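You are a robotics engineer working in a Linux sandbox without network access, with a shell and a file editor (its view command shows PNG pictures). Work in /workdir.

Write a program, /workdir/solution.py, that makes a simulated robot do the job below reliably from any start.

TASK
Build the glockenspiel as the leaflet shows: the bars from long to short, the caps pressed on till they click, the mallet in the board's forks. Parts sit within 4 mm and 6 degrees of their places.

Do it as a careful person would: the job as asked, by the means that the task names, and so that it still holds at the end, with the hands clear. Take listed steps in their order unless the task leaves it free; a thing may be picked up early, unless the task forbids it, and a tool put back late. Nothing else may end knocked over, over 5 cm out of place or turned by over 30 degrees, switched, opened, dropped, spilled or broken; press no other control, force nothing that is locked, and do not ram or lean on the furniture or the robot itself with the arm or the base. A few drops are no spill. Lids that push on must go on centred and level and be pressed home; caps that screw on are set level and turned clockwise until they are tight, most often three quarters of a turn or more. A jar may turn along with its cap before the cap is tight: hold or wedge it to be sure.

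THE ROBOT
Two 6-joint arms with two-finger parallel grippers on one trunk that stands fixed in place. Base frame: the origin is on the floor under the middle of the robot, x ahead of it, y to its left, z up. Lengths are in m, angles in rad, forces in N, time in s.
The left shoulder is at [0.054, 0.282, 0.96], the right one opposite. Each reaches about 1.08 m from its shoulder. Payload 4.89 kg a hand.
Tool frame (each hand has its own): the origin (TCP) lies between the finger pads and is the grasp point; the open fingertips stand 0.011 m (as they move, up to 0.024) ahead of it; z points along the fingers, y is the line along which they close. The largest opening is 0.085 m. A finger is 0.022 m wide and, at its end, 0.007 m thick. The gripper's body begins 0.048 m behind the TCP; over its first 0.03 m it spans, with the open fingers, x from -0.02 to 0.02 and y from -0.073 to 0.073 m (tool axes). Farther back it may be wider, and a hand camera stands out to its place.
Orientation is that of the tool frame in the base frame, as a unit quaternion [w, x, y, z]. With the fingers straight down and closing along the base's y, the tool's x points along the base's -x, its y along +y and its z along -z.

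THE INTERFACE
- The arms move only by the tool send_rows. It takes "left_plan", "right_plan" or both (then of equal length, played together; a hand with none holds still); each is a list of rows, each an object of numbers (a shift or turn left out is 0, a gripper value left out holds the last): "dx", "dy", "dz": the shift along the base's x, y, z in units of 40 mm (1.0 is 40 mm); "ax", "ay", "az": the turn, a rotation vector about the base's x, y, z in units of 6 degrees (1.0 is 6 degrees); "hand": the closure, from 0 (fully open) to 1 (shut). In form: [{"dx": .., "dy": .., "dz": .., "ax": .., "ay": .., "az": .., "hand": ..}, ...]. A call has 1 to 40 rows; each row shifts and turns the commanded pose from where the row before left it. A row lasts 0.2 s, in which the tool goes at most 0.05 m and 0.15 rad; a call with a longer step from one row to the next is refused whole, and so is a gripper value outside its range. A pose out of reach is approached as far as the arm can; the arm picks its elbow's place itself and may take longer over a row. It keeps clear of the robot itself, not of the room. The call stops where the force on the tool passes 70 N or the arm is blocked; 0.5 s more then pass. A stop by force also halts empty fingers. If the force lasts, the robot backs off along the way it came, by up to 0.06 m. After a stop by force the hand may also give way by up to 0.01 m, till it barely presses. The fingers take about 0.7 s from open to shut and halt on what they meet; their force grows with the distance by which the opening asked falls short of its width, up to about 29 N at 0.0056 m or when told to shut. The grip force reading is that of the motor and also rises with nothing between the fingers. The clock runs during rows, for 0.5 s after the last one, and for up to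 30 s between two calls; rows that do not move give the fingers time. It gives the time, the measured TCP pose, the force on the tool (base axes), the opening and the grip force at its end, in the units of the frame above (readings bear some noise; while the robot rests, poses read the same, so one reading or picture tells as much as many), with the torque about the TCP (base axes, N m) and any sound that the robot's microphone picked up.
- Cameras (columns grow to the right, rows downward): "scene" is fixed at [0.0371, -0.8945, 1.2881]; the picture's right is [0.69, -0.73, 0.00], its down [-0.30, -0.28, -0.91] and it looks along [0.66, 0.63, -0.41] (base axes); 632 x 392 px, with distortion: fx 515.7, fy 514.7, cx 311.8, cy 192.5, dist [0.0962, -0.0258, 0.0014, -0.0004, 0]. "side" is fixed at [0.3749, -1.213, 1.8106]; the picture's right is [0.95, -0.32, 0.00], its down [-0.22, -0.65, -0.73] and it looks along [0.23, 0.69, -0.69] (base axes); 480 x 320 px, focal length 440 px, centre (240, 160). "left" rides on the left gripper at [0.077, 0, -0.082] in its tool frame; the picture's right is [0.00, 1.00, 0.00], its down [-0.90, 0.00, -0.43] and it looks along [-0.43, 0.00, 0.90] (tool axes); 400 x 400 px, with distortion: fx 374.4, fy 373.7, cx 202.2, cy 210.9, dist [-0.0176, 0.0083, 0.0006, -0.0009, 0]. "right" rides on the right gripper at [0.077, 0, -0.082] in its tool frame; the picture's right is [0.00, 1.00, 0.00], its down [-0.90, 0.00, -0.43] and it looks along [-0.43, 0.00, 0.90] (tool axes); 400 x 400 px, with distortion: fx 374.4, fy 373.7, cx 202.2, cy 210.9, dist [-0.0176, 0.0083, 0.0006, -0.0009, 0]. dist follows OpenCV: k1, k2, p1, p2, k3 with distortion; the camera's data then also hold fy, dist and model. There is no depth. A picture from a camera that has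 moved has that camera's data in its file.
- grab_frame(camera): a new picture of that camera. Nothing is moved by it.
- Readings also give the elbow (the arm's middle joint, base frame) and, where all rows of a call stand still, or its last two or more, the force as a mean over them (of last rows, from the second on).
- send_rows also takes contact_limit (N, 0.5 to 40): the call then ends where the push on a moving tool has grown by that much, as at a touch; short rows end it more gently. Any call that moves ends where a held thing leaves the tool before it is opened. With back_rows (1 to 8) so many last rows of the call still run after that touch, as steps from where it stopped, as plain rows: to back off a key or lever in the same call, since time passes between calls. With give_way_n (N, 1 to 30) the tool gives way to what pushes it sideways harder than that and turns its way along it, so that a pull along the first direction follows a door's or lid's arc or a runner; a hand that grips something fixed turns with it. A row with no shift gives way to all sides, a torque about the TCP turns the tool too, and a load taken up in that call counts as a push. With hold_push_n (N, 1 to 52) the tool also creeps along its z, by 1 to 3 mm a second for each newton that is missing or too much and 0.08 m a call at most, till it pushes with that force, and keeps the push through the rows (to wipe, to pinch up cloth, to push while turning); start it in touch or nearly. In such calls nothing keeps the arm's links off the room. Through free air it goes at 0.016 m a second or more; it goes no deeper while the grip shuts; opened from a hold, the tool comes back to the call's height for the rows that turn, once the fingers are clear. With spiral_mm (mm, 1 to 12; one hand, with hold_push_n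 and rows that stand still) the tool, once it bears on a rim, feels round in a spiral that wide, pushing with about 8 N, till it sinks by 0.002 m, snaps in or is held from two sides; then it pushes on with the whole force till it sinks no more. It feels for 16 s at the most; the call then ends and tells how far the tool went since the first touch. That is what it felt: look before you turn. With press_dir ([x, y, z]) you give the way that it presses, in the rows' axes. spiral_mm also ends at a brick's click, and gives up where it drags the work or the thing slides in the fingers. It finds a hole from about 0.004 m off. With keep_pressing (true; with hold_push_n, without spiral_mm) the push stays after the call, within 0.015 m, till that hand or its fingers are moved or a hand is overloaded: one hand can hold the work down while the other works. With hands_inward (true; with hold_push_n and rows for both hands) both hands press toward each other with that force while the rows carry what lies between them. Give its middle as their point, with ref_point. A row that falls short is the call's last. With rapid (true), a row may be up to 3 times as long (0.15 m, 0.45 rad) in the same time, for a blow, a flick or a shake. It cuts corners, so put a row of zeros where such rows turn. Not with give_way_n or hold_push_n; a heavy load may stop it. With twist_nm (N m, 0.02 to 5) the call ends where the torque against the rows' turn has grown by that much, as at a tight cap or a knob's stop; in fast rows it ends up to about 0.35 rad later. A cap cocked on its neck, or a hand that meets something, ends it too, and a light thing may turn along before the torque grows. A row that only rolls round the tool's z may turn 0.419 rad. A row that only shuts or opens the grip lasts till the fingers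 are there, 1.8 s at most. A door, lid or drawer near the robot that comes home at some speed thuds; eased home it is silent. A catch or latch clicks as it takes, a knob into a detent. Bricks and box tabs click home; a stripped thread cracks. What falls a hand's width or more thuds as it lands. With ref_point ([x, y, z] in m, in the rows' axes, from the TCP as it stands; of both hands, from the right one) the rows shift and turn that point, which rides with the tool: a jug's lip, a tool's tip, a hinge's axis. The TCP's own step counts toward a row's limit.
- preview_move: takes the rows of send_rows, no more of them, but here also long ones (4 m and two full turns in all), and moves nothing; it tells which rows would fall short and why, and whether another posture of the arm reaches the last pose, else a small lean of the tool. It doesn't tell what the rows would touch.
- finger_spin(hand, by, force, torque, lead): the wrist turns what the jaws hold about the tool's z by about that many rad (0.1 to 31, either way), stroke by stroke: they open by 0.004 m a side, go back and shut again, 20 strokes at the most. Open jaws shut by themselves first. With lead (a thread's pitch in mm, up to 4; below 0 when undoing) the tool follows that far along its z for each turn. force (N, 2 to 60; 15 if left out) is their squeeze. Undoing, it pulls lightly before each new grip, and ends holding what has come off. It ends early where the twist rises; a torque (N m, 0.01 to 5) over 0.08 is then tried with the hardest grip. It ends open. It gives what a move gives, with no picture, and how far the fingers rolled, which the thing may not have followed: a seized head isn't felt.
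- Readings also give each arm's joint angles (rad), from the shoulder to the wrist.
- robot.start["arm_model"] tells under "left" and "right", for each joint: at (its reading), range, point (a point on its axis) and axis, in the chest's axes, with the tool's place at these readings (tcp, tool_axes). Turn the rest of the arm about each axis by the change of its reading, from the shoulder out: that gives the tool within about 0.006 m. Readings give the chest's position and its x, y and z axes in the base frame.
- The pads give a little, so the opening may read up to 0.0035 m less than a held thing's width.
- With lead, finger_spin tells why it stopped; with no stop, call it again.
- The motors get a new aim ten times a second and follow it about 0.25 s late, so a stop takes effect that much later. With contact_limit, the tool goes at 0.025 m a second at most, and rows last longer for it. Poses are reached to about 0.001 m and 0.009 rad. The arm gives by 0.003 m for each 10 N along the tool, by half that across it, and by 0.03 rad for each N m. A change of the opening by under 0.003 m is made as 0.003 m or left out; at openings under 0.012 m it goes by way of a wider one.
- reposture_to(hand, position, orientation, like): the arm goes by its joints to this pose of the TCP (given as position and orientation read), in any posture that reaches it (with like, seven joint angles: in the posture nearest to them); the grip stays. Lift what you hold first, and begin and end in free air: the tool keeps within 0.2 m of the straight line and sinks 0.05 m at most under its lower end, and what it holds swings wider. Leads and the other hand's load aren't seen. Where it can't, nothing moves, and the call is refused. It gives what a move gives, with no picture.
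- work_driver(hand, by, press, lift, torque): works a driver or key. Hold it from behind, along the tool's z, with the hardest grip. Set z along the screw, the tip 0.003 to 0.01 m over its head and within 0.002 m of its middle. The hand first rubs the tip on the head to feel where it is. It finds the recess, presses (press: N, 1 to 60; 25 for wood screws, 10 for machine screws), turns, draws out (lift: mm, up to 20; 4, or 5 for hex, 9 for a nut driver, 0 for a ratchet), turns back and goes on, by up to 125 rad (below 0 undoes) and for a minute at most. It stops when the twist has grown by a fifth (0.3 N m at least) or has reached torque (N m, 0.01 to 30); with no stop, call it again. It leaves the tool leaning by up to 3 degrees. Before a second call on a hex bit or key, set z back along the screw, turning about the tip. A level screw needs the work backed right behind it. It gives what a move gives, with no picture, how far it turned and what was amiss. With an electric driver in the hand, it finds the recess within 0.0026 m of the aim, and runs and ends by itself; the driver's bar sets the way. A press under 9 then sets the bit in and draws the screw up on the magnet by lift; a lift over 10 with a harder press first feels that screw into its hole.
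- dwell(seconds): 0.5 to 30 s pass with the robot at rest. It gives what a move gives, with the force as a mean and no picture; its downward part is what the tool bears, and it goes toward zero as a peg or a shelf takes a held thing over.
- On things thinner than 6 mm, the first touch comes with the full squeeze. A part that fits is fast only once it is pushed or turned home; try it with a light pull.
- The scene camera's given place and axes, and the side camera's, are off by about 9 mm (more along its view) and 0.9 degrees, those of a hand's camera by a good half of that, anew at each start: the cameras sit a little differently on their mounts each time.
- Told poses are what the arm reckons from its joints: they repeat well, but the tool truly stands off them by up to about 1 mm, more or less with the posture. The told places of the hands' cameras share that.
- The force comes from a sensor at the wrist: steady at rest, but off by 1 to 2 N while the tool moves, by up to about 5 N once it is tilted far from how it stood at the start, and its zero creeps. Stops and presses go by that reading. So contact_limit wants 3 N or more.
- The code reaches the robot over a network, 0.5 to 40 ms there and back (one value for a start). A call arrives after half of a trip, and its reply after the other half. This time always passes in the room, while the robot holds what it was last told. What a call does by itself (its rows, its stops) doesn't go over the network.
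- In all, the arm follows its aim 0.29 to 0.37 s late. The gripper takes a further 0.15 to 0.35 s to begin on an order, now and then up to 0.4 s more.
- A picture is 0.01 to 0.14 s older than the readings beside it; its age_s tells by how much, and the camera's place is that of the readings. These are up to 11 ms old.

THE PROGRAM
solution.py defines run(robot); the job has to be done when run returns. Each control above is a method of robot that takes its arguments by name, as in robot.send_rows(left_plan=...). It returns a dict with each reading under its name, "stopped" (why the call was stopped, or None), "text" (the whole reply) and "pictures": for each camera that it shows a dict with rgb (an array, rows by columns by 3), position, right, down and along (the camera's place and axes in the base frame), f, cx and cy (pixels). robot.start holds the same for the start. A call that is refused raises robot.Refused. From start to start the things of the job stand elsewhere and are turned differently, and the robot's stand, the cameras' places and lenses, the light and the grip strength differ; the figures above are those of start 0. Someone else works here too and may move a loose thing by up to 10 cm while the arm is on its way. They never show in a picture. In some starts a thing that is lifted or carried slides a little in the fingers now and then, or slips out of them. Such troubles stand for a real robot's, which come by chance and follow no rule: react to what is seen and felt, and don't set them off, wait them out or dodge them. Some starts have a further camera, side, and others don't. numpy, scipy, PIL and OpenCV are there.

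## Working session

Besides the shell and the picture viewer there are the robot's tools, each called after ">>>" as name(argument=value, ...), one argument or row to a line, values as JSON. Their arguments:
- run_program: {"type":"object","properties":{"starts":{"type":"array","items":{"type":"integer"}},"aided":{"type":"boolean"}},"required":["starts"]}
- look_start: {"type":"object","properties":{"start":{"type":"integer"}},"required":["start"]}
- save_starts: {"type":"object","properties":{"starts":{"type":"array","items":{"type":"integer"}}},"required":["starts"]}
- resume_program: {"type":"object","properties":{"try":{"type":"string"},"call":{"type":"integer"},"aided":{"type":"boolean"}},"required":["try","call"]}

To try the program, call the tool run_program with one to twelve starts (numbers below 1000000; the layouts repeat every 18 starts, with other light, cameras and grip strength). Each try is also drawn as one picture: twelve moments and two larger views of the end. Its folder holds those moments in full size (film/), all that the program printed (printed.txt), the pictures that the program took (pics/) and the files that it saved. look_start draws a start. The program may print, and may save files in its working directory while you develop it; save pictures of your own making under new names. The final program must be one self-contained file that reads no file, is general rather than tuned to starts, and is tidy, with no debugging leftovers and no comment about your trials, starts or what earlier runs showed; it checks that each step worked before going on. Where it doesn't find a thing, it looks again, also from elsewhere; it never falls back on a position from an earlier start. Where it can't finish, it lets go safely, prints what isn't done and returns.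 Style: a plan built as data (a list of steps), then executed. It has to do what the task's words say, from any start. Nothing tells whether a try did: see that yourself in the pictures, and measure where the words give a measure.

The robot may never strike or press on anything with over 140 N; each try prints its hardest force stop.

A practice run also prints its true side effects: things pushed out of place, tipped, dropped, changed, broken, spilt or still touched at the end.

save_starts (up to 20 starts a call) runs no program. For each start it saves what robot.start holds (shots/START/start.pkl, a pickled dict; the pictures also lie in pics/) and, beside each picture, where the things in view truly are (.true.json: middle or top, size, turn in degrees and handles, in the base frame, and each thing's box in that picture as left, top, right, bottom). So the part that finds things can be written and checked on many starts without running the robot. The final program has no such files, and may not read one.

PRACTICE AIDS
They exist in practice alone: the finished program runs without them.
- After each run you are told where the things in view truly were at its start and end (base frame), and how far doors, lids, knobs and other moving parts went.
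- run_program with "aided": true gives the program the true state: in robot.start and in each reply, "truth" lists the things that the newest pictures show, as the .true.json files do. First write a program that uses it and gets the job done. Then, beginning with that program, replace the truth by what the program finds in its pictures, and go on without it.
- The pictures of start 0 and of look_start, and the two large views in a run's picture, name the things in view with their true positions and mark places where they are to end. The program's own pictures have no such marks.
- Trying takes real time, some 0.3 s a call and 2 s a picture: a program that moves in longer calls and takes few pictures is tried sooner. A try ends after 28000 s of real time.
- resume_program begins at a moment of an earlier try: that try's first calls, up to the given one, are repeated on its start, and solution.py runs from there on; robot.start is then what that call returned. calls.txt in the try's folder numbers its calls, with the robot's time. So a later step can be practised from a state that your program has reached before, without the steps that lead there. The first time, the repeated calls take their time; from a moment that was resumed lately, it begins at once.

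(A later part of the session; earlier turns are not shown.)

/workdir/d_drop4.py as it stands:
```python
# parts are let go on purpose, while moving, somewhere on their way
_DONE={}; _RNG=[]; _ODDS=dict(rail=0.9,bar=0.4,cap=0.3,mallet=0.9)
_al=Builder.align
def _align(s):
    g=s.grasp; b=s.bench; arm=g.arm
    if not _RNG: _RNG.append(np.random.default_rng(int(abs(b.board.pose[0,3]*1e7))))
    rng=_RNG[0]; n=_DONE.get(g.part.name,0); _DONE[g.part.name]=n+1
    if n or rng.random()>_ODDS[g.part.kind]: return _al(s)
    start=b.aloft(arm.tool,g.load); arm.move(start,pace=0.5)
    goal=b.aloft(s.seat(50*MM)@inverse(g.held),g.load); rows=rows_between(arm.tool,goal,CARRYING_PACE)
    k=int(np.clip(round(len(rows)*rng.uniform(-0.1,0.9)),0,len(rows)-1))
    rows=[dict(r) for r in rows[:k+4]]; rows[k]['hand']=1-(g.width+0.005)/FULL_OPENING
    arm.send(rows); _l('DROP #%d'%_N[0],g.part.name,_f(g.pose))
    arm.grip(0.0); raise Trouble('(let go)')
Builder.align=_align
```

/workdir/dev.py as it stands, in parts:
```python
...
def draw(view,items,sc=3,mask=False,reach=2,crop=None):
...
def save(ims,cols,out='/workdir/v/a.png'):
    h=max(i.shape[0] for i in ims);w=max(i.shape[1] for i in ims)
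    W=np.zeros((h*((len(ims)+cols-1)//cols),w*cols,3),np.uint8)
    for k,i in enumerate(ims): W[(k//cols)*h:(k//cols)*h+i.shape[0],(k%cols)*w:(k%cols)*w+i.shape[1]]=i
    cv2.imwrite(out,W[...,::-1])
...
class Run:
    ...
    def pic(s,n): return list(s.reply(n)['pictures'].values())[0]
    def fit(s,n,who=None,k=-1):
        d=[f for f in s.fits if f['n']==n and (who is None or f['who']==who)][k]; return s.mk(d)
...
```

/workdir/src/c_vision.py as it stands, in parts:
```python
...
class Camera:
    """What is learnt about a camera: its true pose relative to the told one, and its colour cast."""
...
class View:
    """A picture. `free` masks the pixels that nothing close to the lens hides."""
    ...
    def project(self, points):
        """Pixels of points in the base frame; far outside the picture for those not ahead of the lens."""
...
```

```bash
cd /workdir; f=runs/043_start207/log.txt; n=$(grep -n "^DROP.*red bar" $f | head -1 | cut -d: -f1); sed -n "$n,\$p" $f | grep -v -E "candidates|  track|travel .* w8[45]" | cut -c1-160 | head -32
```

```text
DROP #163 red bar (826.4 180.1 793.1|y-37.4 t0.6)
   #164 _align l n1  t280 [770.9 215.5 814.6] F [0.3, 1.8, -0.7] w0.0   
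TROUBLE #164 (let go)
plan red bar (811.4 220.3 720.4|y127.0 t0.4) left lean 28 cant 22 x -3 open 41 turns 180 0 1.3s
   #191 travel l n13  t339 [801.5 216.7 809. ] F [0.1, 1.5, -0.1] w40.9   
  fit confirm red bar [192] (811.2 221.1 719.8|y-53.1 t0.0) d (-0.77 0.30 -0.07|0.00 0.02 -0.14) sup 0.95 n104
letter #192 True
   #193 grab l n1  t340 [801.6 217.6 783.4] F [0.2, 1.6, -0.9] w40.9   
   #194 grab l n1 {'contact_limit': 5.0} t342 [801.7 217.3 753.7] F [0.4, 1.4, -0.3] w40.9   
   #195 grab l n1  t343 [801.7 217.4 753.6] F [0.2, 1.2, -0.3] w0.0   
   #196 release l n1  t345 [801.7 217.4 753.6] F [0.4, 1.4, 0.2] w31.9   
   #197 release l n4  t346 [801.9 217.5 803.7] F [0.1, 1.3, -0.9] w31.9   
TROUBLE #197 the fingers didn't shut on the red bar
   #198 travel l n1  t347 [802.1 217.4 809. ] F [0.4, 1.6, -0.7] w31.9   
plan red bar (815.5 222.8 720.5|y127.3 t0.5) left lean 28 cant 22 x -3 open 41 turns 180 0 0.9s
   #225 travel l n13  t405 [805.9 220.1 809.3] F [0.2, 1.3, -0.8] w41.2   
  fit confirm red bar [226] (815.2 223.8 719.9|y-52.9 t0.0) d (-0.89 0.35 -0.01|0.00 0.01 -0.14) sup 0.96 n106
letter #226 True
   #227 grab l n1  t406 [806.7 219.8 783.7] F [0.4, 1.0, -0.8] w41.2   
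   #228 grab l n1 {'contact_limit': 5.0} t408 [806.2 220.1 753.5] F [0.1, 1.7, -0.9] w41.2   
   #229 grab l n1  t410 [806.2 220.2 753.6] F [0.7, 1.3, -0.7] w0.0   
   #230 release l n1  t411 [806.2 220.2 753.5] F [0.5, 0.9, -0.7] w31.9   
   #231 release l n4  t413 [805.4 220.4 803.7] F [0.0, 1.2, -1.1] w31.9   
TROUBLE #231 the fingers didn't shut on the red bar
   #232 travel l n1  t414 [805.3 220.5 808.6] F [0.4, 1.5, -1.2] w31.9   
plan red bar (819.4 225.6 719.9|y127.5 t0.6) left lean 28 cant 22 x -3 open 41 turns 180 0 0.9s
   #259 travel l n13  t471 [809.8 221.6 808.9] F [0.5, 0.8, -0.2] w41.2   
  fit confirm red bar [260] (818.7 226.4 719.8|y-52.7 t0.0) d (-1.07 -0.02 -0.07|0.00 0.02 -0.26) sup 0.95 n104
letter #260 True
   #261 grab l n1  t472 [810.2 222.4 784.5] F [1.0, 1.5, -0.6] w41.2   
   #262 grab l n1 {'contact_limit': 5.0} t474 [809.1 222.7 753.1] F [0.4, 1.5, -0.5] w41.2   
   #263 grab l n1  t475 [809.1 222.7 753. ] F [0.6, 1.5, -0.4] w0.0   
```

```bash
cd /workdir && f=runs/043_start203/log.txt; n=$(grep -n "^DROP" $f | head -1 | cut -d: -f1); sed -n "$n,\$p" $f | grep -v -E "candidates|  track|travel .* w8[45]|release" | cut -c1-160 | head -34
```

```text
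DROP #67 red rail (794.3 -208.2 781.1|y40.4 t0.3)
   #68 _align r n1  t122 [ 793.8 -208.8  812.2] F [-0.7, 0.0, -0.8] w0.0   
TROUBLE #68 (let go)
turning red rail (785.3 -229.9 736.1|y46.3 t90.5) [ 0.72 -0.69 -0.01] right pick (812.0 -255.5 751.8|y-43.8 t171.5) drop (631.4 -265.7 760.7|y-111.9 t115.0) (63
   #95 travel r n21  t188 [ 811.4 -255.6  805.9] F [-1.7, 0.4, -0.4] w52.4   
  fit confirm red rail [96] (785.3 -230.2 736.0|y46.5 t90.5) d (-0.21 -0.14 0.24|-0.05 0.27 0.00) sup 0.95 n230
   #97 grab r n1  t189 [ 812.  -255.9  782.1] F [-1.7, 0.1, 0.3] w52.4   
   #98 grab r n1 {'contact_limit': 5.0} t191 [ 812.6 -255.3  751.9] F [-0.7, 0.9, 0.3] w52.4   
   #99 grab r n1  t197 [ 812.8 -254.8  752.5] F [-0.8, 3.6, 2.1] w43.9   
TROUBLE #101 the fingers didn't shut on the red rail
   #102 travel r n1  t201 [ 811.9 -255.5  805.6] F [-1.6, -0.1, -0.7] w50.8   
turning red rail (782.4 -232.6 736.6|y45.9 t91.0) [ 0.72 -0.7  -0.02] right pick (809.0 -258.5 752.0|y-44.1 t171.0) drop (629.3 -267.5 760.7|y-112.1 t115.0) (62
   #129 travel r n21  t267 [ 808.7 -258.2  806.1] F [-0.4, 0.3, 0.7] w52.0   
  fit confirm red rail [130] (782.8 -232.9 736.4|y46.0 t91.0) d (0.09 -0.20 0.48|-0.05 0.12 0.01) sup 0.94 n226
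   #131 grab r n1  t268 [ 809.9 -259.4  782.2] F [-1.3, 0.6, -0.1] w52.0   
   #132 grab r n1 {'contact_limit': 5.0} t269 [ 810.2 -259.2  761.4] F [-0.4, 0.6, -0.4] w52.0 the force on the tool changed   
TROUBLE #132 the fingers met something on their way to the red rail
   #133 travel r n3  t271 [ 809.2 -258.9  805.6] F [-1.3, 1.2, -1.0] w52.0   
turning red rail (782.1 -232.8 736.1|y45.8 t90.8) [ 0.72 -0.7  -0.01] right pick (808.6 -258.6 751.6|y-44.2 t171.2) drop (665.5 -271.7 760.7|y-97.1 t115.0) (665
   #160 travel r n21  t341 [ 808.2 -259.3  806.4] F [-1.4, 0.8, -0.5] w52.0   
  fit confirm red rail [161] (782.1 -232.6 736.0|y46.0 t90.7) d (0.10 -0.10 -0.08|-0.05 0.17 -0.00) sup 0.92 n221
   #162 grab r n1  t342 [ 808.7 -257.9  781.6] F [-0.5, 0.6, 0.2] w52.0   
   #163 grab r n1 {'contact_limit': 5.0} t344 [ 809.6 -258.5  751.8] F [1.1, 2.3, 1.2] w52.4   
   #164 grab r n1  t350 [ 809.6 -258.4  752.1] F [-2.0, 2.9, 0.0] w43.7   
TROUBLE #166 the fingers didn't shut on the red rail
   #167 travel r n1  t354 [ 809.4 -259.   805.6] F [-1.1, 0.5, -0.1] w50.8   
turning red rail (778.5 -235.3 736.2|y45.3 t90.6) [ 0.71 -0.7  -0.01] right pick (804.8 -261.3 751.9|y-44.7 t171.4) drop (626.5 -269.6 760.7|y-112.3 t115.0) (62
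   #194 travel r n21  t423 [ 804.5 -260.9  805.9] F [-1.4, -0.1, -0.6] w52.0   
  fit confirm red rail [195] (778.6 -235.4 736.2|y45.4 t90.6) d (0.02 0.01 0.20|-0.06 0.14 0.00) sup 0.94 n225
   #196 grab r n1  t424 [ 805.4 -261.2  782.7] F [-0.4, 0.2, 0.1] w52.0   
   #197 grab r n1 {'contact_limit': 5.0} t426 [ 806.  -261.6  759.6] F [-1.2, 0.2, -0.2] w52.0 the force on the tool changed   
TROUBLE #197 the fingers met something on their way to the red rail
   #198 travel r n3  t427 [ 805.  -262.3  805.5] F [-0.6, 0.5, 0.1] w52.0   
turning red rail (778.4 -235.4 736.4|y45.2 t90.7) [ 0.71 -0.7  -0.01] right pick (804.7 -261.4 752.0|y-44.8 t171.3) drop (626.2 -269.7 760.7|y-112.3 t115.0) (62
```

```bash
cd /workdir && f=runs/043_start202/log.txt; n=$(grep -n "^DROP.*mallet" $f | head -1 | cut -d: -f1); sed -n "$n,\$p" $f | grep -v -E "candidates|  track|travel .* w8[45]|release" | cut -c1-160 | head -24; f=runs/043_start206/log.txt; grep "^DROP" $f
```

```text
DROP #801 mallet (740.5 -40.5 792.3|y-30.3 t0.6)
   #802 _align r n1  t1360 [759.6 -45.6 809.5] F [-0.5, 1.0, -0.3] w0.0   
TROUBLE #802 (let go)
plan mallet (705.8 -49.2 764.9|y-25.4 t0.0) right lean 15 cant -12 x 16 open 23 turns 0 0 1.8s
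   #829 travel r n17  t1410 [722.3 -54.  806.9] F [-0.5, 1.1, 0.4] w23.2   
  fit confirm mallet [830] (704.8 -48.3 766.3|y-25.1 t0.0) d (-1.25 0.39 -0.04|0.00 0.01 0.35) sup 0.79 n21
  fit confirm mallet [830] (705.6 -48.8 765.9|y-25.1 t0.0) d (0.96 -0.14 -0.49|-0.00 0.00 -0.00) sup 0.78 n21
   #831 grab r n1  t1411 [721.9 -51.1 816.2] F [0.1, 0.3, -0.4] w23.2   
   #832 grab r n1 {'contact_limit': 5.0} t1413 [721.1 -52.  784.6] F [0.2, 1.5, 0.6] w23.2   
   #833 grab r n1  t1414 [721.1 -52.  784.6] F [0.4, 1.2, 0.8] w0.0   
TROUBLE #835 the fingers didn't shut on the mallet
plan mallet (705.9 -48.8 764.9|y-25.6 t0.0) right lean 15 cant -12 x 16 open 23 turns 0 0 1.9s
   #862 travel r n17  t1464 [721.6 -52.9 806.5] F [-1.0, 0.7, 0.2] w22.7   
  fit confirm mallet [863] (704.9 -47.8 766.3|y-25.2 t0.0) d (-1.31 0.46 -0.05|0.00 0.01 0.42) sup 0.82 n22
  fit confirm mallet [863] (706.3 -48.7 765.6|y-25.2 t0.0) d (1.58 -0.23 -0.78|-0.00 0.00 -0.00) sup 0.82 n22
   #864 grab r n1  t1465 [721.2 -51.9 815.9] F [-0.3, 1.0, 0.0] w22.7   
   #865 grab r n1 {'contact_limit': 5.0} t1466 [722.  -51.4 785.5] F [-0.5, 0.3, 1.0] w22.7   
   #866 grab r n1  t1468 [722.  -51.4 785.5] F [-0.6, 0.1, 1.0] w0.0   
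TROUBLE #868 the fingers didn't shut on the mallet
plan mallet (705.8 -48.7 764.9|y-25.6 t0.0) right lean 15 cant -12 x 16 open 23 turns 0 0 1.9s
   #895 travel r n17  t1517 [722.3 -52.6 806.8] F [-0.6, -0.1, 0.5] w23.2   
  fit confirm mallet [896] (705.1 -48.0 766.3|y-25.3 t0.0) d (-0.95 0.37 -0.05|0.00 0.01 0.33) sup 0.77 n22
  fit confirm mallet [896] (706.1 -48.6 765.8|y-25.3 t0.0) d (1.14 -0.17 -0.57|-0.00 0.00 -0.00) sup 0.80 n23
   #897 grab r n1  t1518 [721.7 -51.2 815.4] F [-0.3, 0.5, -0.2] w23.2   
DROP #67 red rail (887.8 37.2 782.1|y81.4 t0.2)
DROP #127 green rail (819.7 47.5 781.2|y90.5 t0.2)
DROP #264 teal bar (873.7 127.8 795.0|y1.5 t0.4)
DROP #320 blue bar (829.0 94.3 797.4|y1.8 t0.4)
DROP #382 purple bar (907.9 324.2 786.9|y-0.6 t0.4)
DROP #538 teal bar's cap (780.0 -88.0 790.1|y-40.6 t0.2)
DROP #647 pink bar's cap (889.3 -45.1 804.1|y31.3 t0.4)
```

```bash
cd /workdir && cat > t76.py <<'E'
from dev import *
ims=[]
for name,n in (('043_start207',192),('043_start203',96),('043_start202',830)):
    r=Run(name); f=r.fit(n,'confirm',0); ims.append(draw(f.views[0],[(f.outline,f.pose)],1.4,reach=0))
for name,n in (('043_start207',175),('043_start203',72),('043_start202',806)):
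    r=Run(name); f=[d for d in r.fits if d['who']=='confirm' and d['n']>n][0]; p=f['pose'][:3,3]
    c=[m for m in r.png if n-12<m<f['n']-1]
    m=min(c,key=lambda m:np.linalg.norm(View(r.pic(m),Camera()).project(p)-(200,170)))
    ims.append(cv2.resize(r.pic(m)['rgb'],None,fx=1.4,fy=1.4,interpolation=cv2.INTER_CUBIC))
save(ims,3)
E
python3 t76.py
```

```text
(no output)
```

View /workdir/v/a.png

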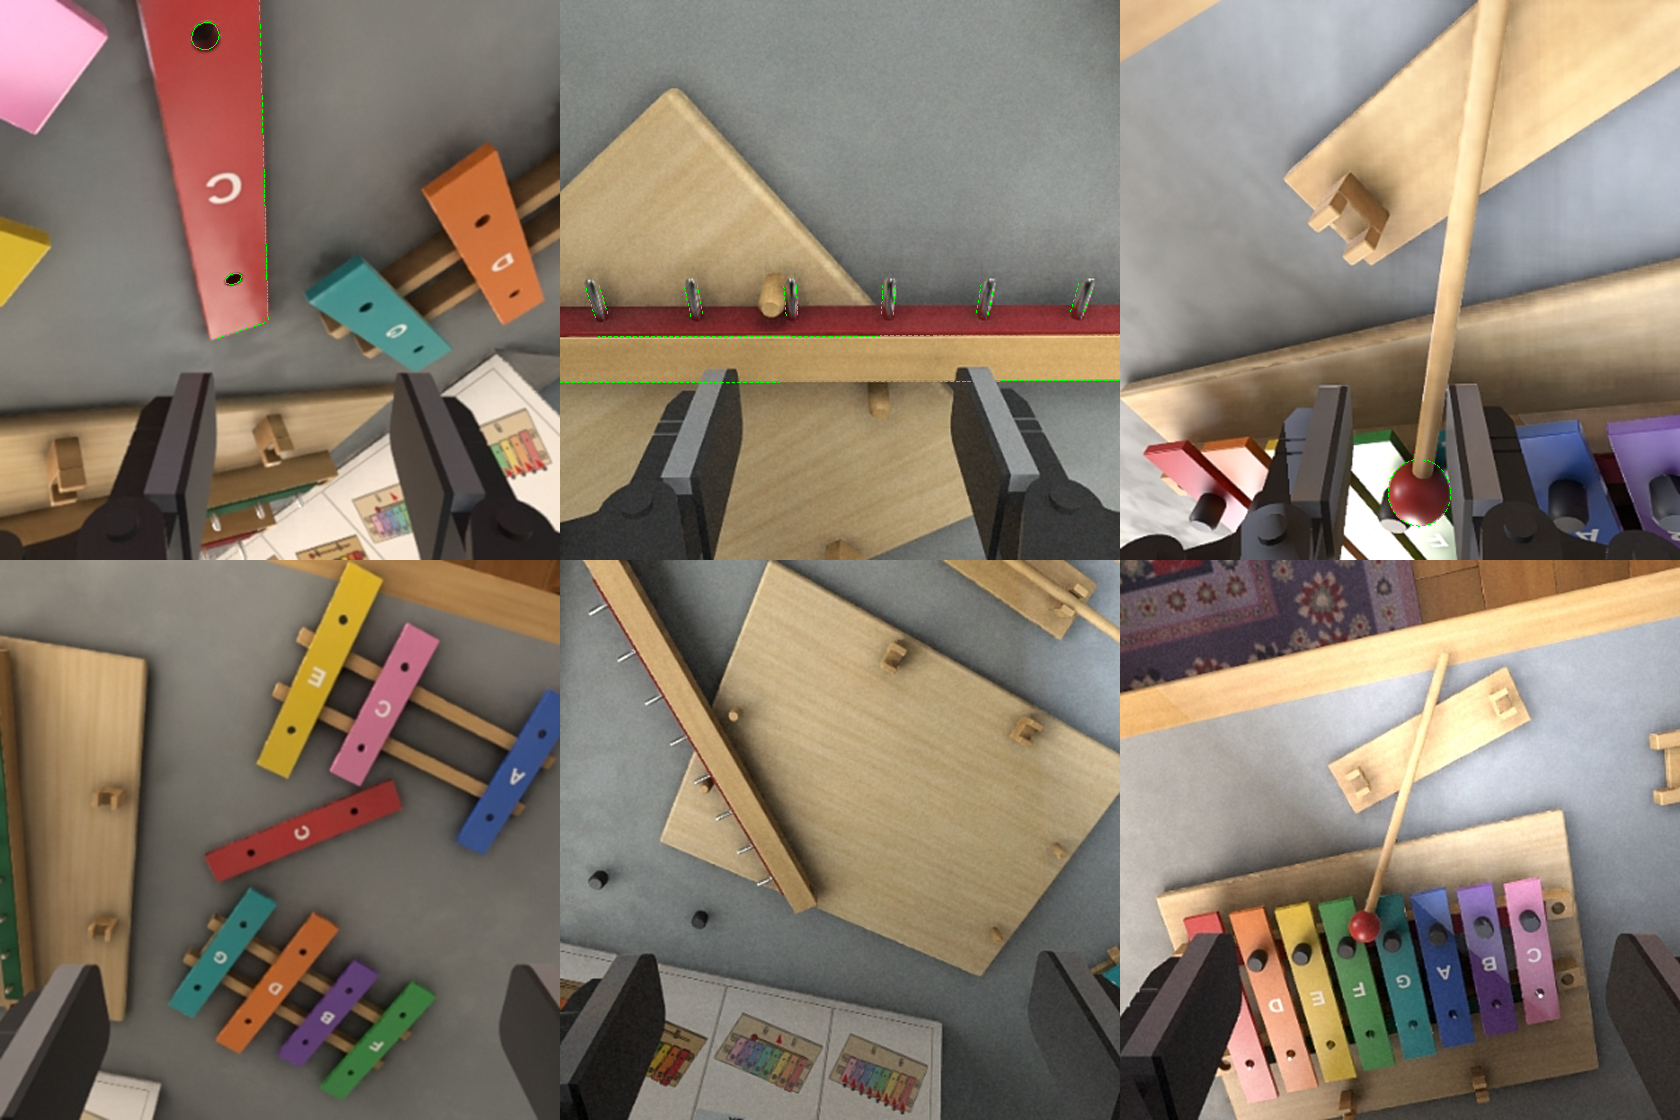

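```bash
cd /workdir && for a in "043_start201:met something" "043_start205:met something" "043_start202:shut on the green bar" "042_start158:shut on the yellow"; do f=runs/${a%%:*}/log.txt; n=$(grep -n "TROUBLE.*${a##*:}" $f | head -1 | cut -d: -f1); echo "== $a"; sed -n "1,${n}p" $f | grep -E "^plan|^turning|fit confirm| grab " | tail -6 | cut -c1-150; sed -n "$n,\$p" $f | grep -E "^plan|^turning" | head -1 | cut -c1-150; done; sed -n 1,125p src/a_kit.py
```

```text
== 043_start201:met something
   #720 grab r n1  t1206 [639.6 -95.9 758.6] F [1.0, 0.0, -0.3] w6.8   
   #721 grab r n2  t1207 [639.6 -96.5 771.5] F [0.5, 0.4, -1.1] w6.8   
plan mallet (676.8 -56.6 732.5|y-93.2 t0.0) right lean 5 cant -0 x 33 open 23 turns 0 0 0.3s
  fit confirm mallet [753] (677.0 -55.7 729.7|y-93.1 t0.0) d (-0.84 0.15 0.02|-0.00 -0.00 0.13) sup 1.00 n35
   #754 grab r n1  t1256 [675.2 -89.  778.9] F [1.0, -0.3, -0.4] w22.8   
   #755 grab r n1 {'contact_limit': 5.0} t1258 [674.8 -88.7 750.4] F [0.4, 0.1, 0.5] w23.2 the force on the tool changed   
plan mallet (676.7 -56.3 732.3|y-93.3 t0.0) right lean 5 cant -0 x 33 open 23 turns 0 0 0.3s
== 043_start205:met something
   #742 grab r n1  t1236 [590.3  -8.  759.7] F [0.4, -1.1, 1.3] w6.8   
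   #743 grab r n2  t1237 [589.9  -8.2 772.9] F [0.3, -1.9, 0.3] w6.8   
plan mallet (628.5 18.0 733.1|y-92.9 t0.0) right lean 5 cant -0 x 21 open 23 turns 0 0 0.3s
  fit confirm mallet [782] (628.5 18.1 731.0|y-93.0 t0.0) d (-0.09 -0.07 0.01|-0.00 -0.00 -0.07) sup 1.00 n35
   #783 grab r n1  t1294 [627.5  -2.5 780.2] F [0.1, -1.6, 0.1] w23.1   
   #784 grab r n1 {'contact_limit': 5.0} t1296 [627.3  -3.2 751.1] F [0.0, -2.0, 1.5] w23.1 the force on the tool changed   
plan mallet (628.5 18.0 732.9|y-92.8 t0.0) right lean 5 cant -0 x 21 open 23 turns 0 0 0.3s
== 043_start202:shut on the green bar
   #252 grab l n2  t438 [957.1 285.  766.6] F [-0.1, -0.7, -0.4] w24.8   
plan green bar (917.0 145.0 733.6|y168.7 t2.4) left lean 15 cant -6 x 2 open 41 turns 180 180 0.2s
  fit confirm green bar [284] (917.2 145.9 733.4|y-11.3 t2.4) d (0.00 0.91 -0.10|-0.00 -0.01 -0.01) sup 0.93 n167
   #285 grab l n1  t497 [920.7 148.1 792.1] F [-0.4, -0.2, 0.3] w40.8   
   #286 grab l n1 {'contact_limit': 5.0} t499 [921.3 149.1 762.1] F [0.0, -0.1, 0.4] w40.8   
   #287 grab l n1  t500 [921.1 149.1 762.3] F [-0.3, -0.3, -0.1] w0.0 the held thing left the tool;   
plan green bar (923.6 174.5 730.0|y168.7 t0.0) left lean 20 cant -0 x -1 open 41 turns 180 180 0.1s
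== 042_start158:shut on the yellow
plan yellow bar (664.6 475.5 737.4|y89.8 t0.8) left lean 20 cant -0 x -3 open 41 turns 0 180 0.1s
  fit confirm yellow bar [146] (664.1 475.6 737.6|y89.8 t0.7) d (0.09 0.54 0.21|-0.00 0.02 0.05) sup 0.75 n144
  fit confirm yellow bar [146] (664.1 479.0 738.3|y89.8 t0.8) d (3.45 0.00 0.62|-0.03 -0.02 -0.00) sup 0.75 n144
   #147 grab l n1  t242 [664.1 472.7 792.2] F [0.5, -0.4, 0.5] w40.8   
   #148 grab l n1 {'contact_limit': 5.0} t244 [664.1 472.  762.2] F [0.6, -0.4, 0.2] w40.8   
   #149 grab l n1  t246 [664.1 472.  762.1] F [0.5, -0.3, 0.3] w0.0   
plan yellow bar (753.5 164.5 730.5|y174.0 t0.7) right lean 15 cant -0 x -0 open 41 turns 180 180 0.1s
"""Build the glockenspiel: rails on the board, bars on the rails, caps on the pins, mallet in the forks.

Parts are found in the hand cameras' pictures by colour and then measured by fitting their known
outlines to the edges seen. Poses are 4 x 4 matrices in the base frame; lengths are in metres.
"""
from copy import copy
from dataclasses import dataclass, field
from functools import cached_property
from itertools import product

import cv2
import numpy as np
from scipy.spatial.transform import Rotation

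MM = 0.001
DEG = np.pi / 180
UP = np.array([0.0, 0.0, 1.0])


# ---------------------------------------------------------------- poses

def pose(place=(0, 0, 0), turn=(0, 0, 0)):
    """The pose with this position and rotation vector."""
    matrix = np.eye(4)
    matrix[:3, :3] = Rotation.from_rotvec(turn).as_matrix()
    matrix[:3, 3] = place
    return matrix


def level(place, yaw=0.0):
    return pose(place, (0, 0, yaw))


def inverse(matrix):
    return np.linalg.inv(matrix)


def apply(matrix, points):
    return np.asarray(points, float) @ matrix[:3, :3].T + matrix[:3, 3]


def shifted(matrix, shift):
    return pose(shift) @ matrix


def raised(matrix, height):
    return shifted(matrix, height * UP)


def turned(matrix, yaw):
    """The pose, turned about its own z."""
    return matrix @ level((0, 0, 0), yaw)


def turn_of(matrix):
    return Rotation.from_matrix(matrix[:3, :3]).as_rotvec()


def yaw_of(matrix):
    return np.arctan2(matrix[1, 0], matrix[0, 0])


def tilt_of(matrix):
    return np.arccos(np.clip(matrix[2, 2], -1, 1))


def heading(yaw):
    return np.array([np.cos(yaw), np.sin(yaw), 0.0])


def unit(vectors):
    return vectors / np.maximum(np.linalg.norm(vectors, axis=-1, keepdims=True), 1e-12)


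def apart(a, b):
    """Distance between two places, seen from above."""
    return np.linalg.norm((np.asarray(a) - b)[..., :2], axis=-1)


# ---------------------------------------------------------------- boxes
# A box is its three ranges in its own frame. The room that a thing takes is a list of (pose, box) pairs.

def corners(box):
    return np.array(list(product(*box)))


def carried(frame, room):
    return [(frame @ place, box) for place, box in room]


def solids(room):
    """Middles, axes (as rows) and half sizes of the boxes."""
    frames, boxes = map(np.array, zip(*room))
    axes = frames[:, :3, :3].transpose(0, 2, 1)
    return frames[:, :3, 3] + np.einsum("bi,bik->bk", boxes.mean(2), axes), axes, np.ptp(boxes, axis=2) / 2


def gaps(first, second):
    """For each pair of boxes, how far apart they are at least; below zero where they overlap."""
    (middle_a, axes_a, half_a), (middle_b, axes_b, half_b) = solids(first), solids(second)
    axes_a, axes_b = np.broadcast_arrays(axes_a[:, None], axes_b[None])
    crossed = np.cross(axes_a[:, :, :, None], axes_b[:, :, None]).reshape(len(first), len(second), 9, 3)
    axes = unit(np.concatenate([axes_a, axes_b, crossed + 1e-9], axis=2))
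    spans = (np.abs(axes @ axes_a.swapaxes(2, 3)) @ half_a[:, None, :, None]
             + np.abs(axes @ axes_b.swapaxes(2, 3)) @ half_b[None, :, :, None])
    return np.max(np.abs(axes @ (middle_b[None] - middle_a[:, None])[..., None]) - spans, axis=(2, 3))


def hidden(points, eye, room):
    """Which of the points the boxes hide from the eye."""
    if not room:
        return np.zeros(len(points), bool)
    middles, axes, halves = solids(room)
    start = np.einsum("bik,bk->bi", axes, eye - middles)[:, None]
    ray = (points - eye) @ axes.swapaxes(1, 2) + 1e-12
    near, far = (-start - np.sign(ray) * halves[:, None]) / ray, (-start + np.sign(ray) * halves[:, None]) / ray
    return np.any(np.maximum(near.max(2), 0) < np.minimum(far.min(2), 0.995), axis=0)


# ---------------------------------------------------------------- outlines
# An outline gives, for an eye in the part's frame: points on the part's visible edges, the edges'
# directions, the outward directions, and the cue by which such an edge is told in a picture.

EDGE_STEP = 2 * MM
```

```bash
cd /workdir && wc -l src/*.py && cat src/a_kit.py src/b_parts.py
```

```text
  275 src/a_kit.py
  180 src/b_parts.py
  320 src/c_vision.py
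  190 src/d_finding.py
  115 src/e_arms.py
  136 src/f_grasps.py
  112 src/f_turning.py
  420 src/g_bench.py
  355 src/h_build.py
 2103 total
"""Build the glockenspiel: rails on the board, bars on the rails, caps on the pins, mallet in the forks.

Parts are found in the hand cameras' pictures by colour and then measured by fitting their known
outlines to the edges seen. Poses are 4 x 4 matrices in the base frame; lengths are in metres.
"""
from copy import copy
from dataclasses import dataclass, field
from functools import cached_property
from itertools import product

import cv2
import numpy as np
from scipy.spatial.transform import Rotation

MM = 0.001
DEG = np.pi / 180
UP = np.array([0.0, 0.0, 1.0])


# ---------------------------------------------------------------- poses

def pose(place=(0, 0, 0), turn=(0, 0, 0)):
    """The pose with this position and rotation vector."""
    matrix = np.eye(4)
    matrix[:3, :3] = Rotation.from_rotvec(turn).as_matrix()
    matrix[:3, 3] = place
    return matrix


def level(place, yaw=0.0):
    return pose(place, (0, 0, yaw))


def inverse(matrix):
    return np.linalg.inv(matrix)


def apply(matrix, points):
    return np.asarray(points, float) @ matrix[:3, :3].T + matrix[:3, 3]


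def shifted(matrix, shift):
    return pose(shift) @ matrix


def raised(matrix, height):
    return shifted(matrix, height * UP)


def turned(matrix, yaw):
    """The pose, turned about its own z."""
    return matrix @ level((0, 0, 0), yaw)


def turn_of(matrix):
    return Rotation.from_matrix(matrix[:3, :3]).as_rotvec()


def yaw_of(matrix):
    return np.arctan2(matrix[1, 0], matrix[0, 0])


def tilt_of(matrix):
    return np.arccos(np.clip(matrix[2, 2], -1, 1))


def heading(yaw):
    return np.array([np.cos(yaw), np.sin(yaw), 0.0])


def unit(vectors):
    return vectors / np.maximum(np.linalg.norm(vectors, axis=-1, keepdims=True), 1e-12)


def apart(a, b):
    """Distance between two places, seen from above."""
    return np.linalg.norm((np.asarray(a) - b)[..., :2], axis=-1)


# ---------------------------------------------------------------- boxes
# A box is its three ranges in its own frame. The room that a thing takes is a list of (pose, box) pairs.

def corners(box):
    return np.array(list(product(*box)))


def carried(frame, room):
    return [(frame @ place, box) for place, box in room]


def solids(room):
    """Middles, axes (as rows) and half sizes of the boxes."""
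    frames, boxes = map(np.array, zip(*room))
    axes = frames[:, :3, :3].transpose(0, 2, 1)
    return frames[:, :3, 3] + np.einsum("bi,bik->bk", boxes.mean(2), axes), axes, np.ptp(boxes, axis=2) / 2


def gaps(first, second):
    """For each pair of boxes, how far apart they are at least; below zero where they overlap."""
    (middle_a, axes_a, half_a), (middle_b, axes_b, half_b) = solids(first), solids(second)
    axes_a, axes_b = np.broadcast_arrays(axes_a[:, None], axes_b[None])
    crossed = np.cross(axes_a[:, :, :, None], axes_b[:, :, None]).reshape(len(first), len(second), 9, 3)
    axes = unit(np.concatenate([axes_a, axes_b, crossed + 1e-9], axis=2))
    spans = (np.abs(axes @ axes_a.swapaxes(2, 3)) @ half_a[:, None, :, None]
             + np.abs(axes @ axes_b.swapaxes(2, 3)) @ half_b[None, :, :, None])
    return np.max(np.abs(axes @ (middle_b[None] - middle_a[:, None])[..., None]) - spans, axis=(2, 3))


def hidden(points, eye, room):
    """Which of the points the boxes hide from the eye."""
    if not room:
        return np.zeros(len(points), bool)
    middles, axes, halves = solids(room)
    start = np.einsum("bik,bk->bi", axes, eye - middles)[:, None]
    ray = (points - eye) @ axes.swapaxes(1, 2) + 1e-12
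    near, far = (-start - np.sign(ray) * halves[:, None]) / ray, (-start + np.sign(ray) * halves[:, None]) / ray
    return np.any(np.maximum(near.max(2), 0) < np.minimum(far.min(2), 0.995), axis=0)


# ---------------------------------------------------------------- outlines
# An outline gives, for an eye in the part's frame: points on the part's visible edges, the edges'
# directions, the outward directions, and the cue by which such an edge is told in a picture.

EDGE_STEP = 2 * MM


def line(a, b, outward, cue):
    a, b = np.array(a, float), np.array(b, float)
    count = max(2, round(np.linalg.norm(b - a) / EDGE_STEP))
    points = a + (np.arange(count)[:, None] + 0.5) / count * (b - a)
    return points, np.tile(unit(b - a), (count, 1)), np.tile(outward, (count, 1)), cue


def arc(centre, radius, cue, middle=0.0, span=2 * np.pi, axes=((1, 0, 0), (0, 1, 0))):
    count = max(4, round(span * 2.5), round(span * radius / EDGE_STEP))
    angle = middle + ((np.arange(count) + 0.5) / count - 0.5) * span
    outward = np.c_[np.cos(angle), np.sin(angle)] @ axes
    return centre + radius * outward, np.c_[-np.sin(angle), np.cos(angle)] @ axes, outward, cue


@dataclass
class Slab:
    """The silhouette of a flat box with bevelled edges.

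    With `blur` (rad), its sides are shiny and take on other colours. Where one shows, both its edges count,
    or neither if they lie closer together than that.
    """
    length: float
    width: float
    bottom: float
    top: float
    cue: str
    bevel: float = 0.0
    blur: float = 0.0

    def edges(self, eye):
        half = np.array([self.length, self.width, 0]) / 2
        inset = np.array([1, 0, 0, 1]) * self.bevel
        height = np.array([self.top, self.top - self.bevel, self.bottom + self.bevel, self.bottom])
        for axis, sign in product((0, 1), (-1, 1)):
            outward, along = sign * np.eye(3)[axis], np.eye(3)[1 - axis] * (half - MM - self.bevel)
            angle = np.arctan2(half[axis] - inset - sign * eye[axis], eye[2] - height)
            outmost = angle.argmax()
            strip = angle[outmost] - angle[0]
            if strip < 0.002 or not self.blur:
                edges = {outmost: self.cue}
            else:
                edges = {0: "any", outmost: "any"} if strip > self.blur else {}
            for edge, cue in edges.items():
                middle = outward * (half - inset[edge]) + UP * height[edge]
                yield line(middle - along, middle + along, outward, cue)


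@dataclass
class Hole:
    """The mouth of an upright hole. Its far wall is dark; past its near rim anything may show."""
    centre: np.ndarray
    radius: float

    def edges(self, eye):
        near = np.arctan2(*(eye - self.centre)[1::-1])
        yield arc(self.centre, self.radius, "dark", near + np.pi, np.pi)
        yield arc(self.centre, self.radius, "any", near, np.pi)


@dataclass
class Rod:
    """The two flanks of a round rod."""
    a: tuple
    b: tuple
    radius: float
    cue: str

    def edges(self, eye):
        a, b = np.array(self.a), np.array(self.b)
        side = unit(np.cross(b - a, eye - a))
        for outward in (side, -side):
            yield line(a + self.radius * outward, b + self.radius * outward, outward, self.cue)


@dataclass
class Pin:
    """The tapered top of a shiny pin. Its tip counts only where it is seen against the rail's felt."""
    tip: np.ndarray
    felt_top: float
    felt_colour: str

    def edges(self, eye):
        slope = (self.tip - eye) / max(eye[2] - self.tip[2], MM)
        on_felt = abs(slope[1]) * (self.tip[2] - self.felt_top) < 5 * MM
        cue, shoulder = "not " + self.felt_colour if on_felt else "any", self.tip - 3 * MM * UP
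        yield from Rod(shoulder - 4 * MM * UP, shoulder, 2 * MM, cue).edges(eye)
        if on_felt:
            rim = (self.tip, MM) if np.hypot(*slope[:2]) > 0.33 else (shoulder, 2 * MM)
            yield arc(*rim, cue, np.arctan2(slope[1], slope[0]), 90 * DEG)


@dataclass
class Flank:
    """The side of a rail that has fallen over, its y axis up: the wood's edges, and the felt as a thin line."""
    felt_cue: str

    def edges(self, eye):
        if eye[2] < FELT_TOP * MM:  # from the other side, the felt runs on down into its own shadow
            yield line(mm(-126, 7.5, FELT_TOP), mm(126, 7.5, FELT_TOP), UP, self.felt_cue)
        yield line(mm(-126, 8, 20), mm(126, 8, 20), -UP, self.felt_cue)
        yield line(mm(-146, 8, 0), mm(146, 8, 0), -UP, "any")
        for end in (-1, 1):
            yield line(mm(end * 147, 8, 1), mm(end * 147, 8, 19), (end, 0, 0), "any")


@dataclass
class Drum:
    """The silhouette of a dark cylinder with rounded edges. An end that faces the eye may be lit."""
    radius: float
    height: float
    rounding: float

    def edges(self, eye):
        low, high = UP * self.rounding, UP * (self.height - self.rounding)
        yield from Rod(low, high, self.radius, "dark").edges(eye)
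        for end, out in ((low, -UP), (high, UP)):
            facing = (eye - end) @ out > 0
            middle = np.arctan2(eye[1], eye[0]) + np.pi * facing
            cue = "any" if facing else "dark"
            points, along, outward, _ = arc(end, self.radius - self.rounding, cue, middle, np.pi)
            normals = unit(np.cross(along, eye - points))
            normals *= np.sign(np.sum(normals * (outward + out), axis=1))[:, None]
            yield points + self.rounding * normals, along, normals, cue


@dataclass
class Ball:
    centre: tuple
    radius: float
    cue: str

    def edges(self, eye):
        sight = unit(eye - self.centre)
        first = unit(np.cross(sight, (0.6, 0.8, 0)))
        yield arc(np.array(self.centre), self.radius, self.cue, axes=(first, np.cross(sight, first)))


@dataclass
class Piece:
    """An outline, less the edges that the given boxes hide."""
    outline: list
    hiders: list

    def edges(self, eye):
        own = [edge for shape in self.outline for edge in shape.edges(eye)]
        for cue in dict.fromkeys(edge[3] for edge in own):
            columns = [np.vstack(column) for column in zip(*(edge[:3] for edge in own if edge[3] == cue))]
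            clear = ~hidden(columns[0], eye, self.hiders)
            yield *(column[clear] for column in columns), cue


# ---------------------------------------------------------------- the kit
# The board's frame has x from the long bars to the short ones and y from the forks to the back.
# Every other part has x along its length. Origins lie in the undersides; the mallet's is on its axis.

BAR_COLOURS = ("red", "orange", "yellow", "green", "teal", "blue", "purple", "pink")
BOARD_TOP, FELT_TOP, BAR_TOP, CAP_TOP = 9.5, 21.5, 5.0, 13.0
BARS_TOP = BOARD_TOP + FELT_TOP + BAR_TOP
BAR_PITCH, BAR_MIDDLE = 32.0, 17.8
RAIL_SPREAD, RAIL_SLANT = 37.5, 3.32 * DEG
PEG_X, FORK_X, FORK_Y = 136.0, 55.0, -95.0
PIN_TOPS = {"red": 38.0, "green": 32.0}
PIN_XS = [(index - 3.5) * BAR_PITCH / np.cos(RAIL_SLANT) for index in range(8)]
HALF_TURNS = (0.0, np.pi)
BALL, STICK_RADIUS = np.array([91 * MM, 0, 0]), 3.5 * MM
CAP_MIDDLE = CAP_TOP / 2 * MM * UP
CAPS_APART = 11 * MM  # two sightings nearer than this are of one cap
ON_ITS_SIDE = pose((0, FELT_TOP * MM, 8 * MM), (np.pi / 2, 0, 0))  # a fallen rail, its felt at the origin, facing -y


def mm(*values):
    return np.array(values, float) * MM


@dataclass
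class Patch:
    """A coloured face by which a part is told from above, and the part's poses relative to it."""
    colour: str
    length: float
    width: float
    height: float
    lies: tuple = (pose(),)
    least: float = 0.25


@dataclass
class Hold:
    """How a part is taken: its width between the pads, the heights that they cover, and the choices left."""
    width: float
    low: float
    high: float
    offsets: tuple = (0.0,)
    turns: tuple = HALF_TURNS


@dataclass(eq=False)
class Part:
    """A part of the kit.

    `seat` is its place on the board, `rests` are heights over the table at which it may lie, and
    `rack` is the boxes of what it lies on at the first of them. `side_outline` shows when it has fallen over.
    """
    kind: str
    name: str
    outline: list
    boxes: list
    patches: list
    hold: Hold = None
    seat: np.ndarray = None
    rests: tuple = (0.0,)
    rack: tuple = ()
    side_outline: list = None
    pose: np.ndarray = None
    rack_pose: np.ndarray = None
    handled: bool = False
    face_down: bool = False
    flips: int = 0
    fitted: bool = False

    def fallen(self, frame):
        return self.kind == "rail" and tilt_of(frame) > 45 * DEG

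    def room(self, frame=None):
        return [(self.pose if frame is None else frame, box) for box in self.boxes]


def make_board():
    forks = [mm((x - 5, x + 5), (FORK_Y - 9, FORK_Y + 9), (0, 31)) for x in (-FORK_X, FORK_X)]
    return Part("board", "board", [Slab(*mm(310, 225, 0, BOARD_TOP), "warm", bevel=2.3 * MM)],
                [mm((-155, 155), (-112.5, 112.5), (0, BOARD_TOP))] + forks, [Patch("wood", *mm(310, 225, BOARD_TOP))])


def make_rail(colour, side):
    """The rail with this felt, at the back (side 1) or the front (side -1)."""
    top = PIN_TOPS[colour]
    outline = [Slab(*mm(254.4, 15.05, 19.8, FELT_TOP), colour)]
    outline += [Hole(mm(x, 0, 20), 4.75 * MM) for x in (-136.2, 136.2)]
    outline += [Pin(mm(x, 0, top), FELT_TOP * MM, colour) for x in PIN_XS]
    boxes = [mm((-147, 147), (-8, 8), (0, FELT_TOP))] + [mm((x - 2, x + 2), (-2, 2), (0, top)) for x in PIN_XS]
    pins = [Rod(mm(x, 0, FELT_TOP + 1), mm(x, 0, top - 3), 2 * MM, "any") for x in PIN_XS]
    fallen = [turned(pose(), turn) @ ON_ITS_SIDE for turn in HALF_TURNS]
    patches = [Patch(colour, *mm(254, 16, FELT_TOP)), Patch("thin " + colour, *mm(254, 9, 15), fallen, 0.04)]
    return Part("rail", f"{colour} rail", outline, boxes, patches, Hold(*mm(16, 7, 20), offsets=mm(0, -30, -60)),
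                level(mm(0, BAR_MIDDLE + side * RAIL_SPREAD, BOARD_TOP), -side * RAIL_SLANT), mm(0, BOARD_TOP),
                side_outline=[Flank("thin " + colour), Piece(pins, [(pose(), boxes[0])])])


def pin_place(index):
    """Where bar number `index` lies along the board, and how far its holes are from its middle (mm)."""
    x = (index - 3.5) * BAR_PITCH
    return x, RAIL_SPREAD - x * np.tan(RAIL_SLANT)


def make_bar(index):
    colour, length = BAR_COLOURS[index], 159.4 - 6.72 * index
    x, hole = pin_place(index)
    outline = [Slab(*mm(length, 25, 0, BAR_TOP), colour, blur=0.016)]
    outline += [Hole(mm(end * hole, 0, BAR_TOP), 3 * MM) for end in (-1, 1)]
    return Part("bar", f"{colour} bar", outline, [mm((-length / 2, length / 2), (-12.5, 12.5), (0, BAR_TOP))],
                [Patch(colour, *mm(length, 25, BAR_TOP))], Hold(*mm(25, -1.5, BAR_TOP), offsets=mm(0, -0.37 * length)),
                level(mm(x, BAR_MIDDLE, BOARD_TOP + FELT_TOP), np.pi / 2), mm(12, 0, BOARD_TOP + FELT_TOP, 42),
                [mm((x - 5, x + 5), (-45, 45), (-12, 0)) for x in (-20, 20)])


def make_cap(index):
    x, hole = pin_place(index)
    return Part("cap", f"{BAR_COLOURS[index]} bar's cap", [Drum(*mm(6.5, CAP_TOP, 1.7))],
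                [mm((-6.5, 6.5), (-6.5, 6.5), (0, CAP_TOP))], [Patch("black", *mm(13, 13, CAP_TOP / 2))],
                Hold(*mm(13, 3, CAP_TOP), turns=np.arange(24) * 15 * DEG),
                level(mm(x, BAR_MIDDLE + hole, BARS_TOP)), mm(0, BOARD_TOP, BARS_TOP))


def tipped(cap_pose, angle):
    """A cap's pose, turned about the y axis through its middle."""
    return cap_pose @ pose(CAP_MIDDLE, (0, angle, 0)) @ pose(-CAP_MIDDLE)


def make_mallet():
    outline = [Ball(BALL, 11 * MM, "red")]
    boxes = [mm((-102, 80), (-3.5, 3.5), (-3.5, 3.5)), mm((80, 102), (-11, 11), (-11, 11))]
    rack = [mm((-70, 70), (-18, 18), (-22, -17))] + [mm((x - 8, x + 8), (-9, 9), (-22, 8)) for x in (-FORK_X, FORK_X)]
    return Part("mallet", "mallet", outline, boxes, [Patch("red", *mm(22, 22, 0), [pose(-BALL)])],
                Hold(*mm(7, -6, 6), mm(32, 20), (0.0,)), level(mm(0, FORK_Y, 25.7)), mm(21.5, 11, BARS_TOP + 11), rack)


# ---------------------------------------------------------------- the hand

FULL_OPENING = 85 * MM
PAD_HALF, PAD_LENGTH = 11 * MM, 38 * MM
BODY_BOXES = [mm((-20, 20), (-73, 73), (-78, -48)), mm((-55, 60), (-45, 45), (-170, -68)),
              mm((60, 108), (-18, 18), (-115, -68)), mm((-60, 120), (-70, 70), (-300, -185))]


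def tip_reach(opening):
    """How far the fingertips stand ahead of the TCP."""
    return np.interp(opening / MM, (17, 25, 34, 42, 59, 85), (24.0, 23.7, 23.0, 22.0, 19.0, 11.0)) * MM


def finger_boxes(opening):
    """Boxes (x, y and z ranges in the tool frame) round the pads, their carriers and the links."""
    gap, tip = opening / 2 / MM, tip_reach(opening) / MM
    one_side = [((-11, 11), (gap, gap + 7.5), (tip - 38, tip)),
                ((-8, 8), (gap + 7, gap + 15), (tip - 38, tip - 9)),
                ((-14, 14), (gap, gap + 20), (tip - 55, tip - 36)),
                ((-14, 14), (gap + 15, gap + 45), (tip - 70, tip - 42))]
    return [mm(x, (sign * y[0], sign * y[1]), z) for x, y, z in one_side for sign in (-1, 1)]


@dataclass
class Pads:
    """The edges of the two finger pads, in the tool frame, that the hand's camera sees against the ground."""
    opening: float

    def edges(self, eye):
        tip = tip_reach(self.opening) / MM
        for side in (-1, 1):
            y = side * self.opening / 2 / MM
            yield line(mm(-11, y, tip - 20), mm(-11, y, tip - 4), (-1, 0, 0), "dark")
            yield line(mm(-7, y, tip), mm(7, y, tip), UP, "dark")
            yield line(mm(10.2, y + side, tip - 1.6), mm(10.2, y + side * 6.5, tip - 1.6), UP, "dark")


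def hand_room(opening):
    return [(np.eye(4), box) for box in finger_boxes(opening) + BODY_BOXES]


def stance(yaw, lean=0.0, cant=0.0):
    """The tool's turn with the fingers down, leaning ahead along `yaw` and canted sideways; the camera is behind."""
    return level((0, 0, 0), yaw) @ pose(turn=(cant, 0, 0)) @ pose(turn=(0, np.pi - lean, 0))
```

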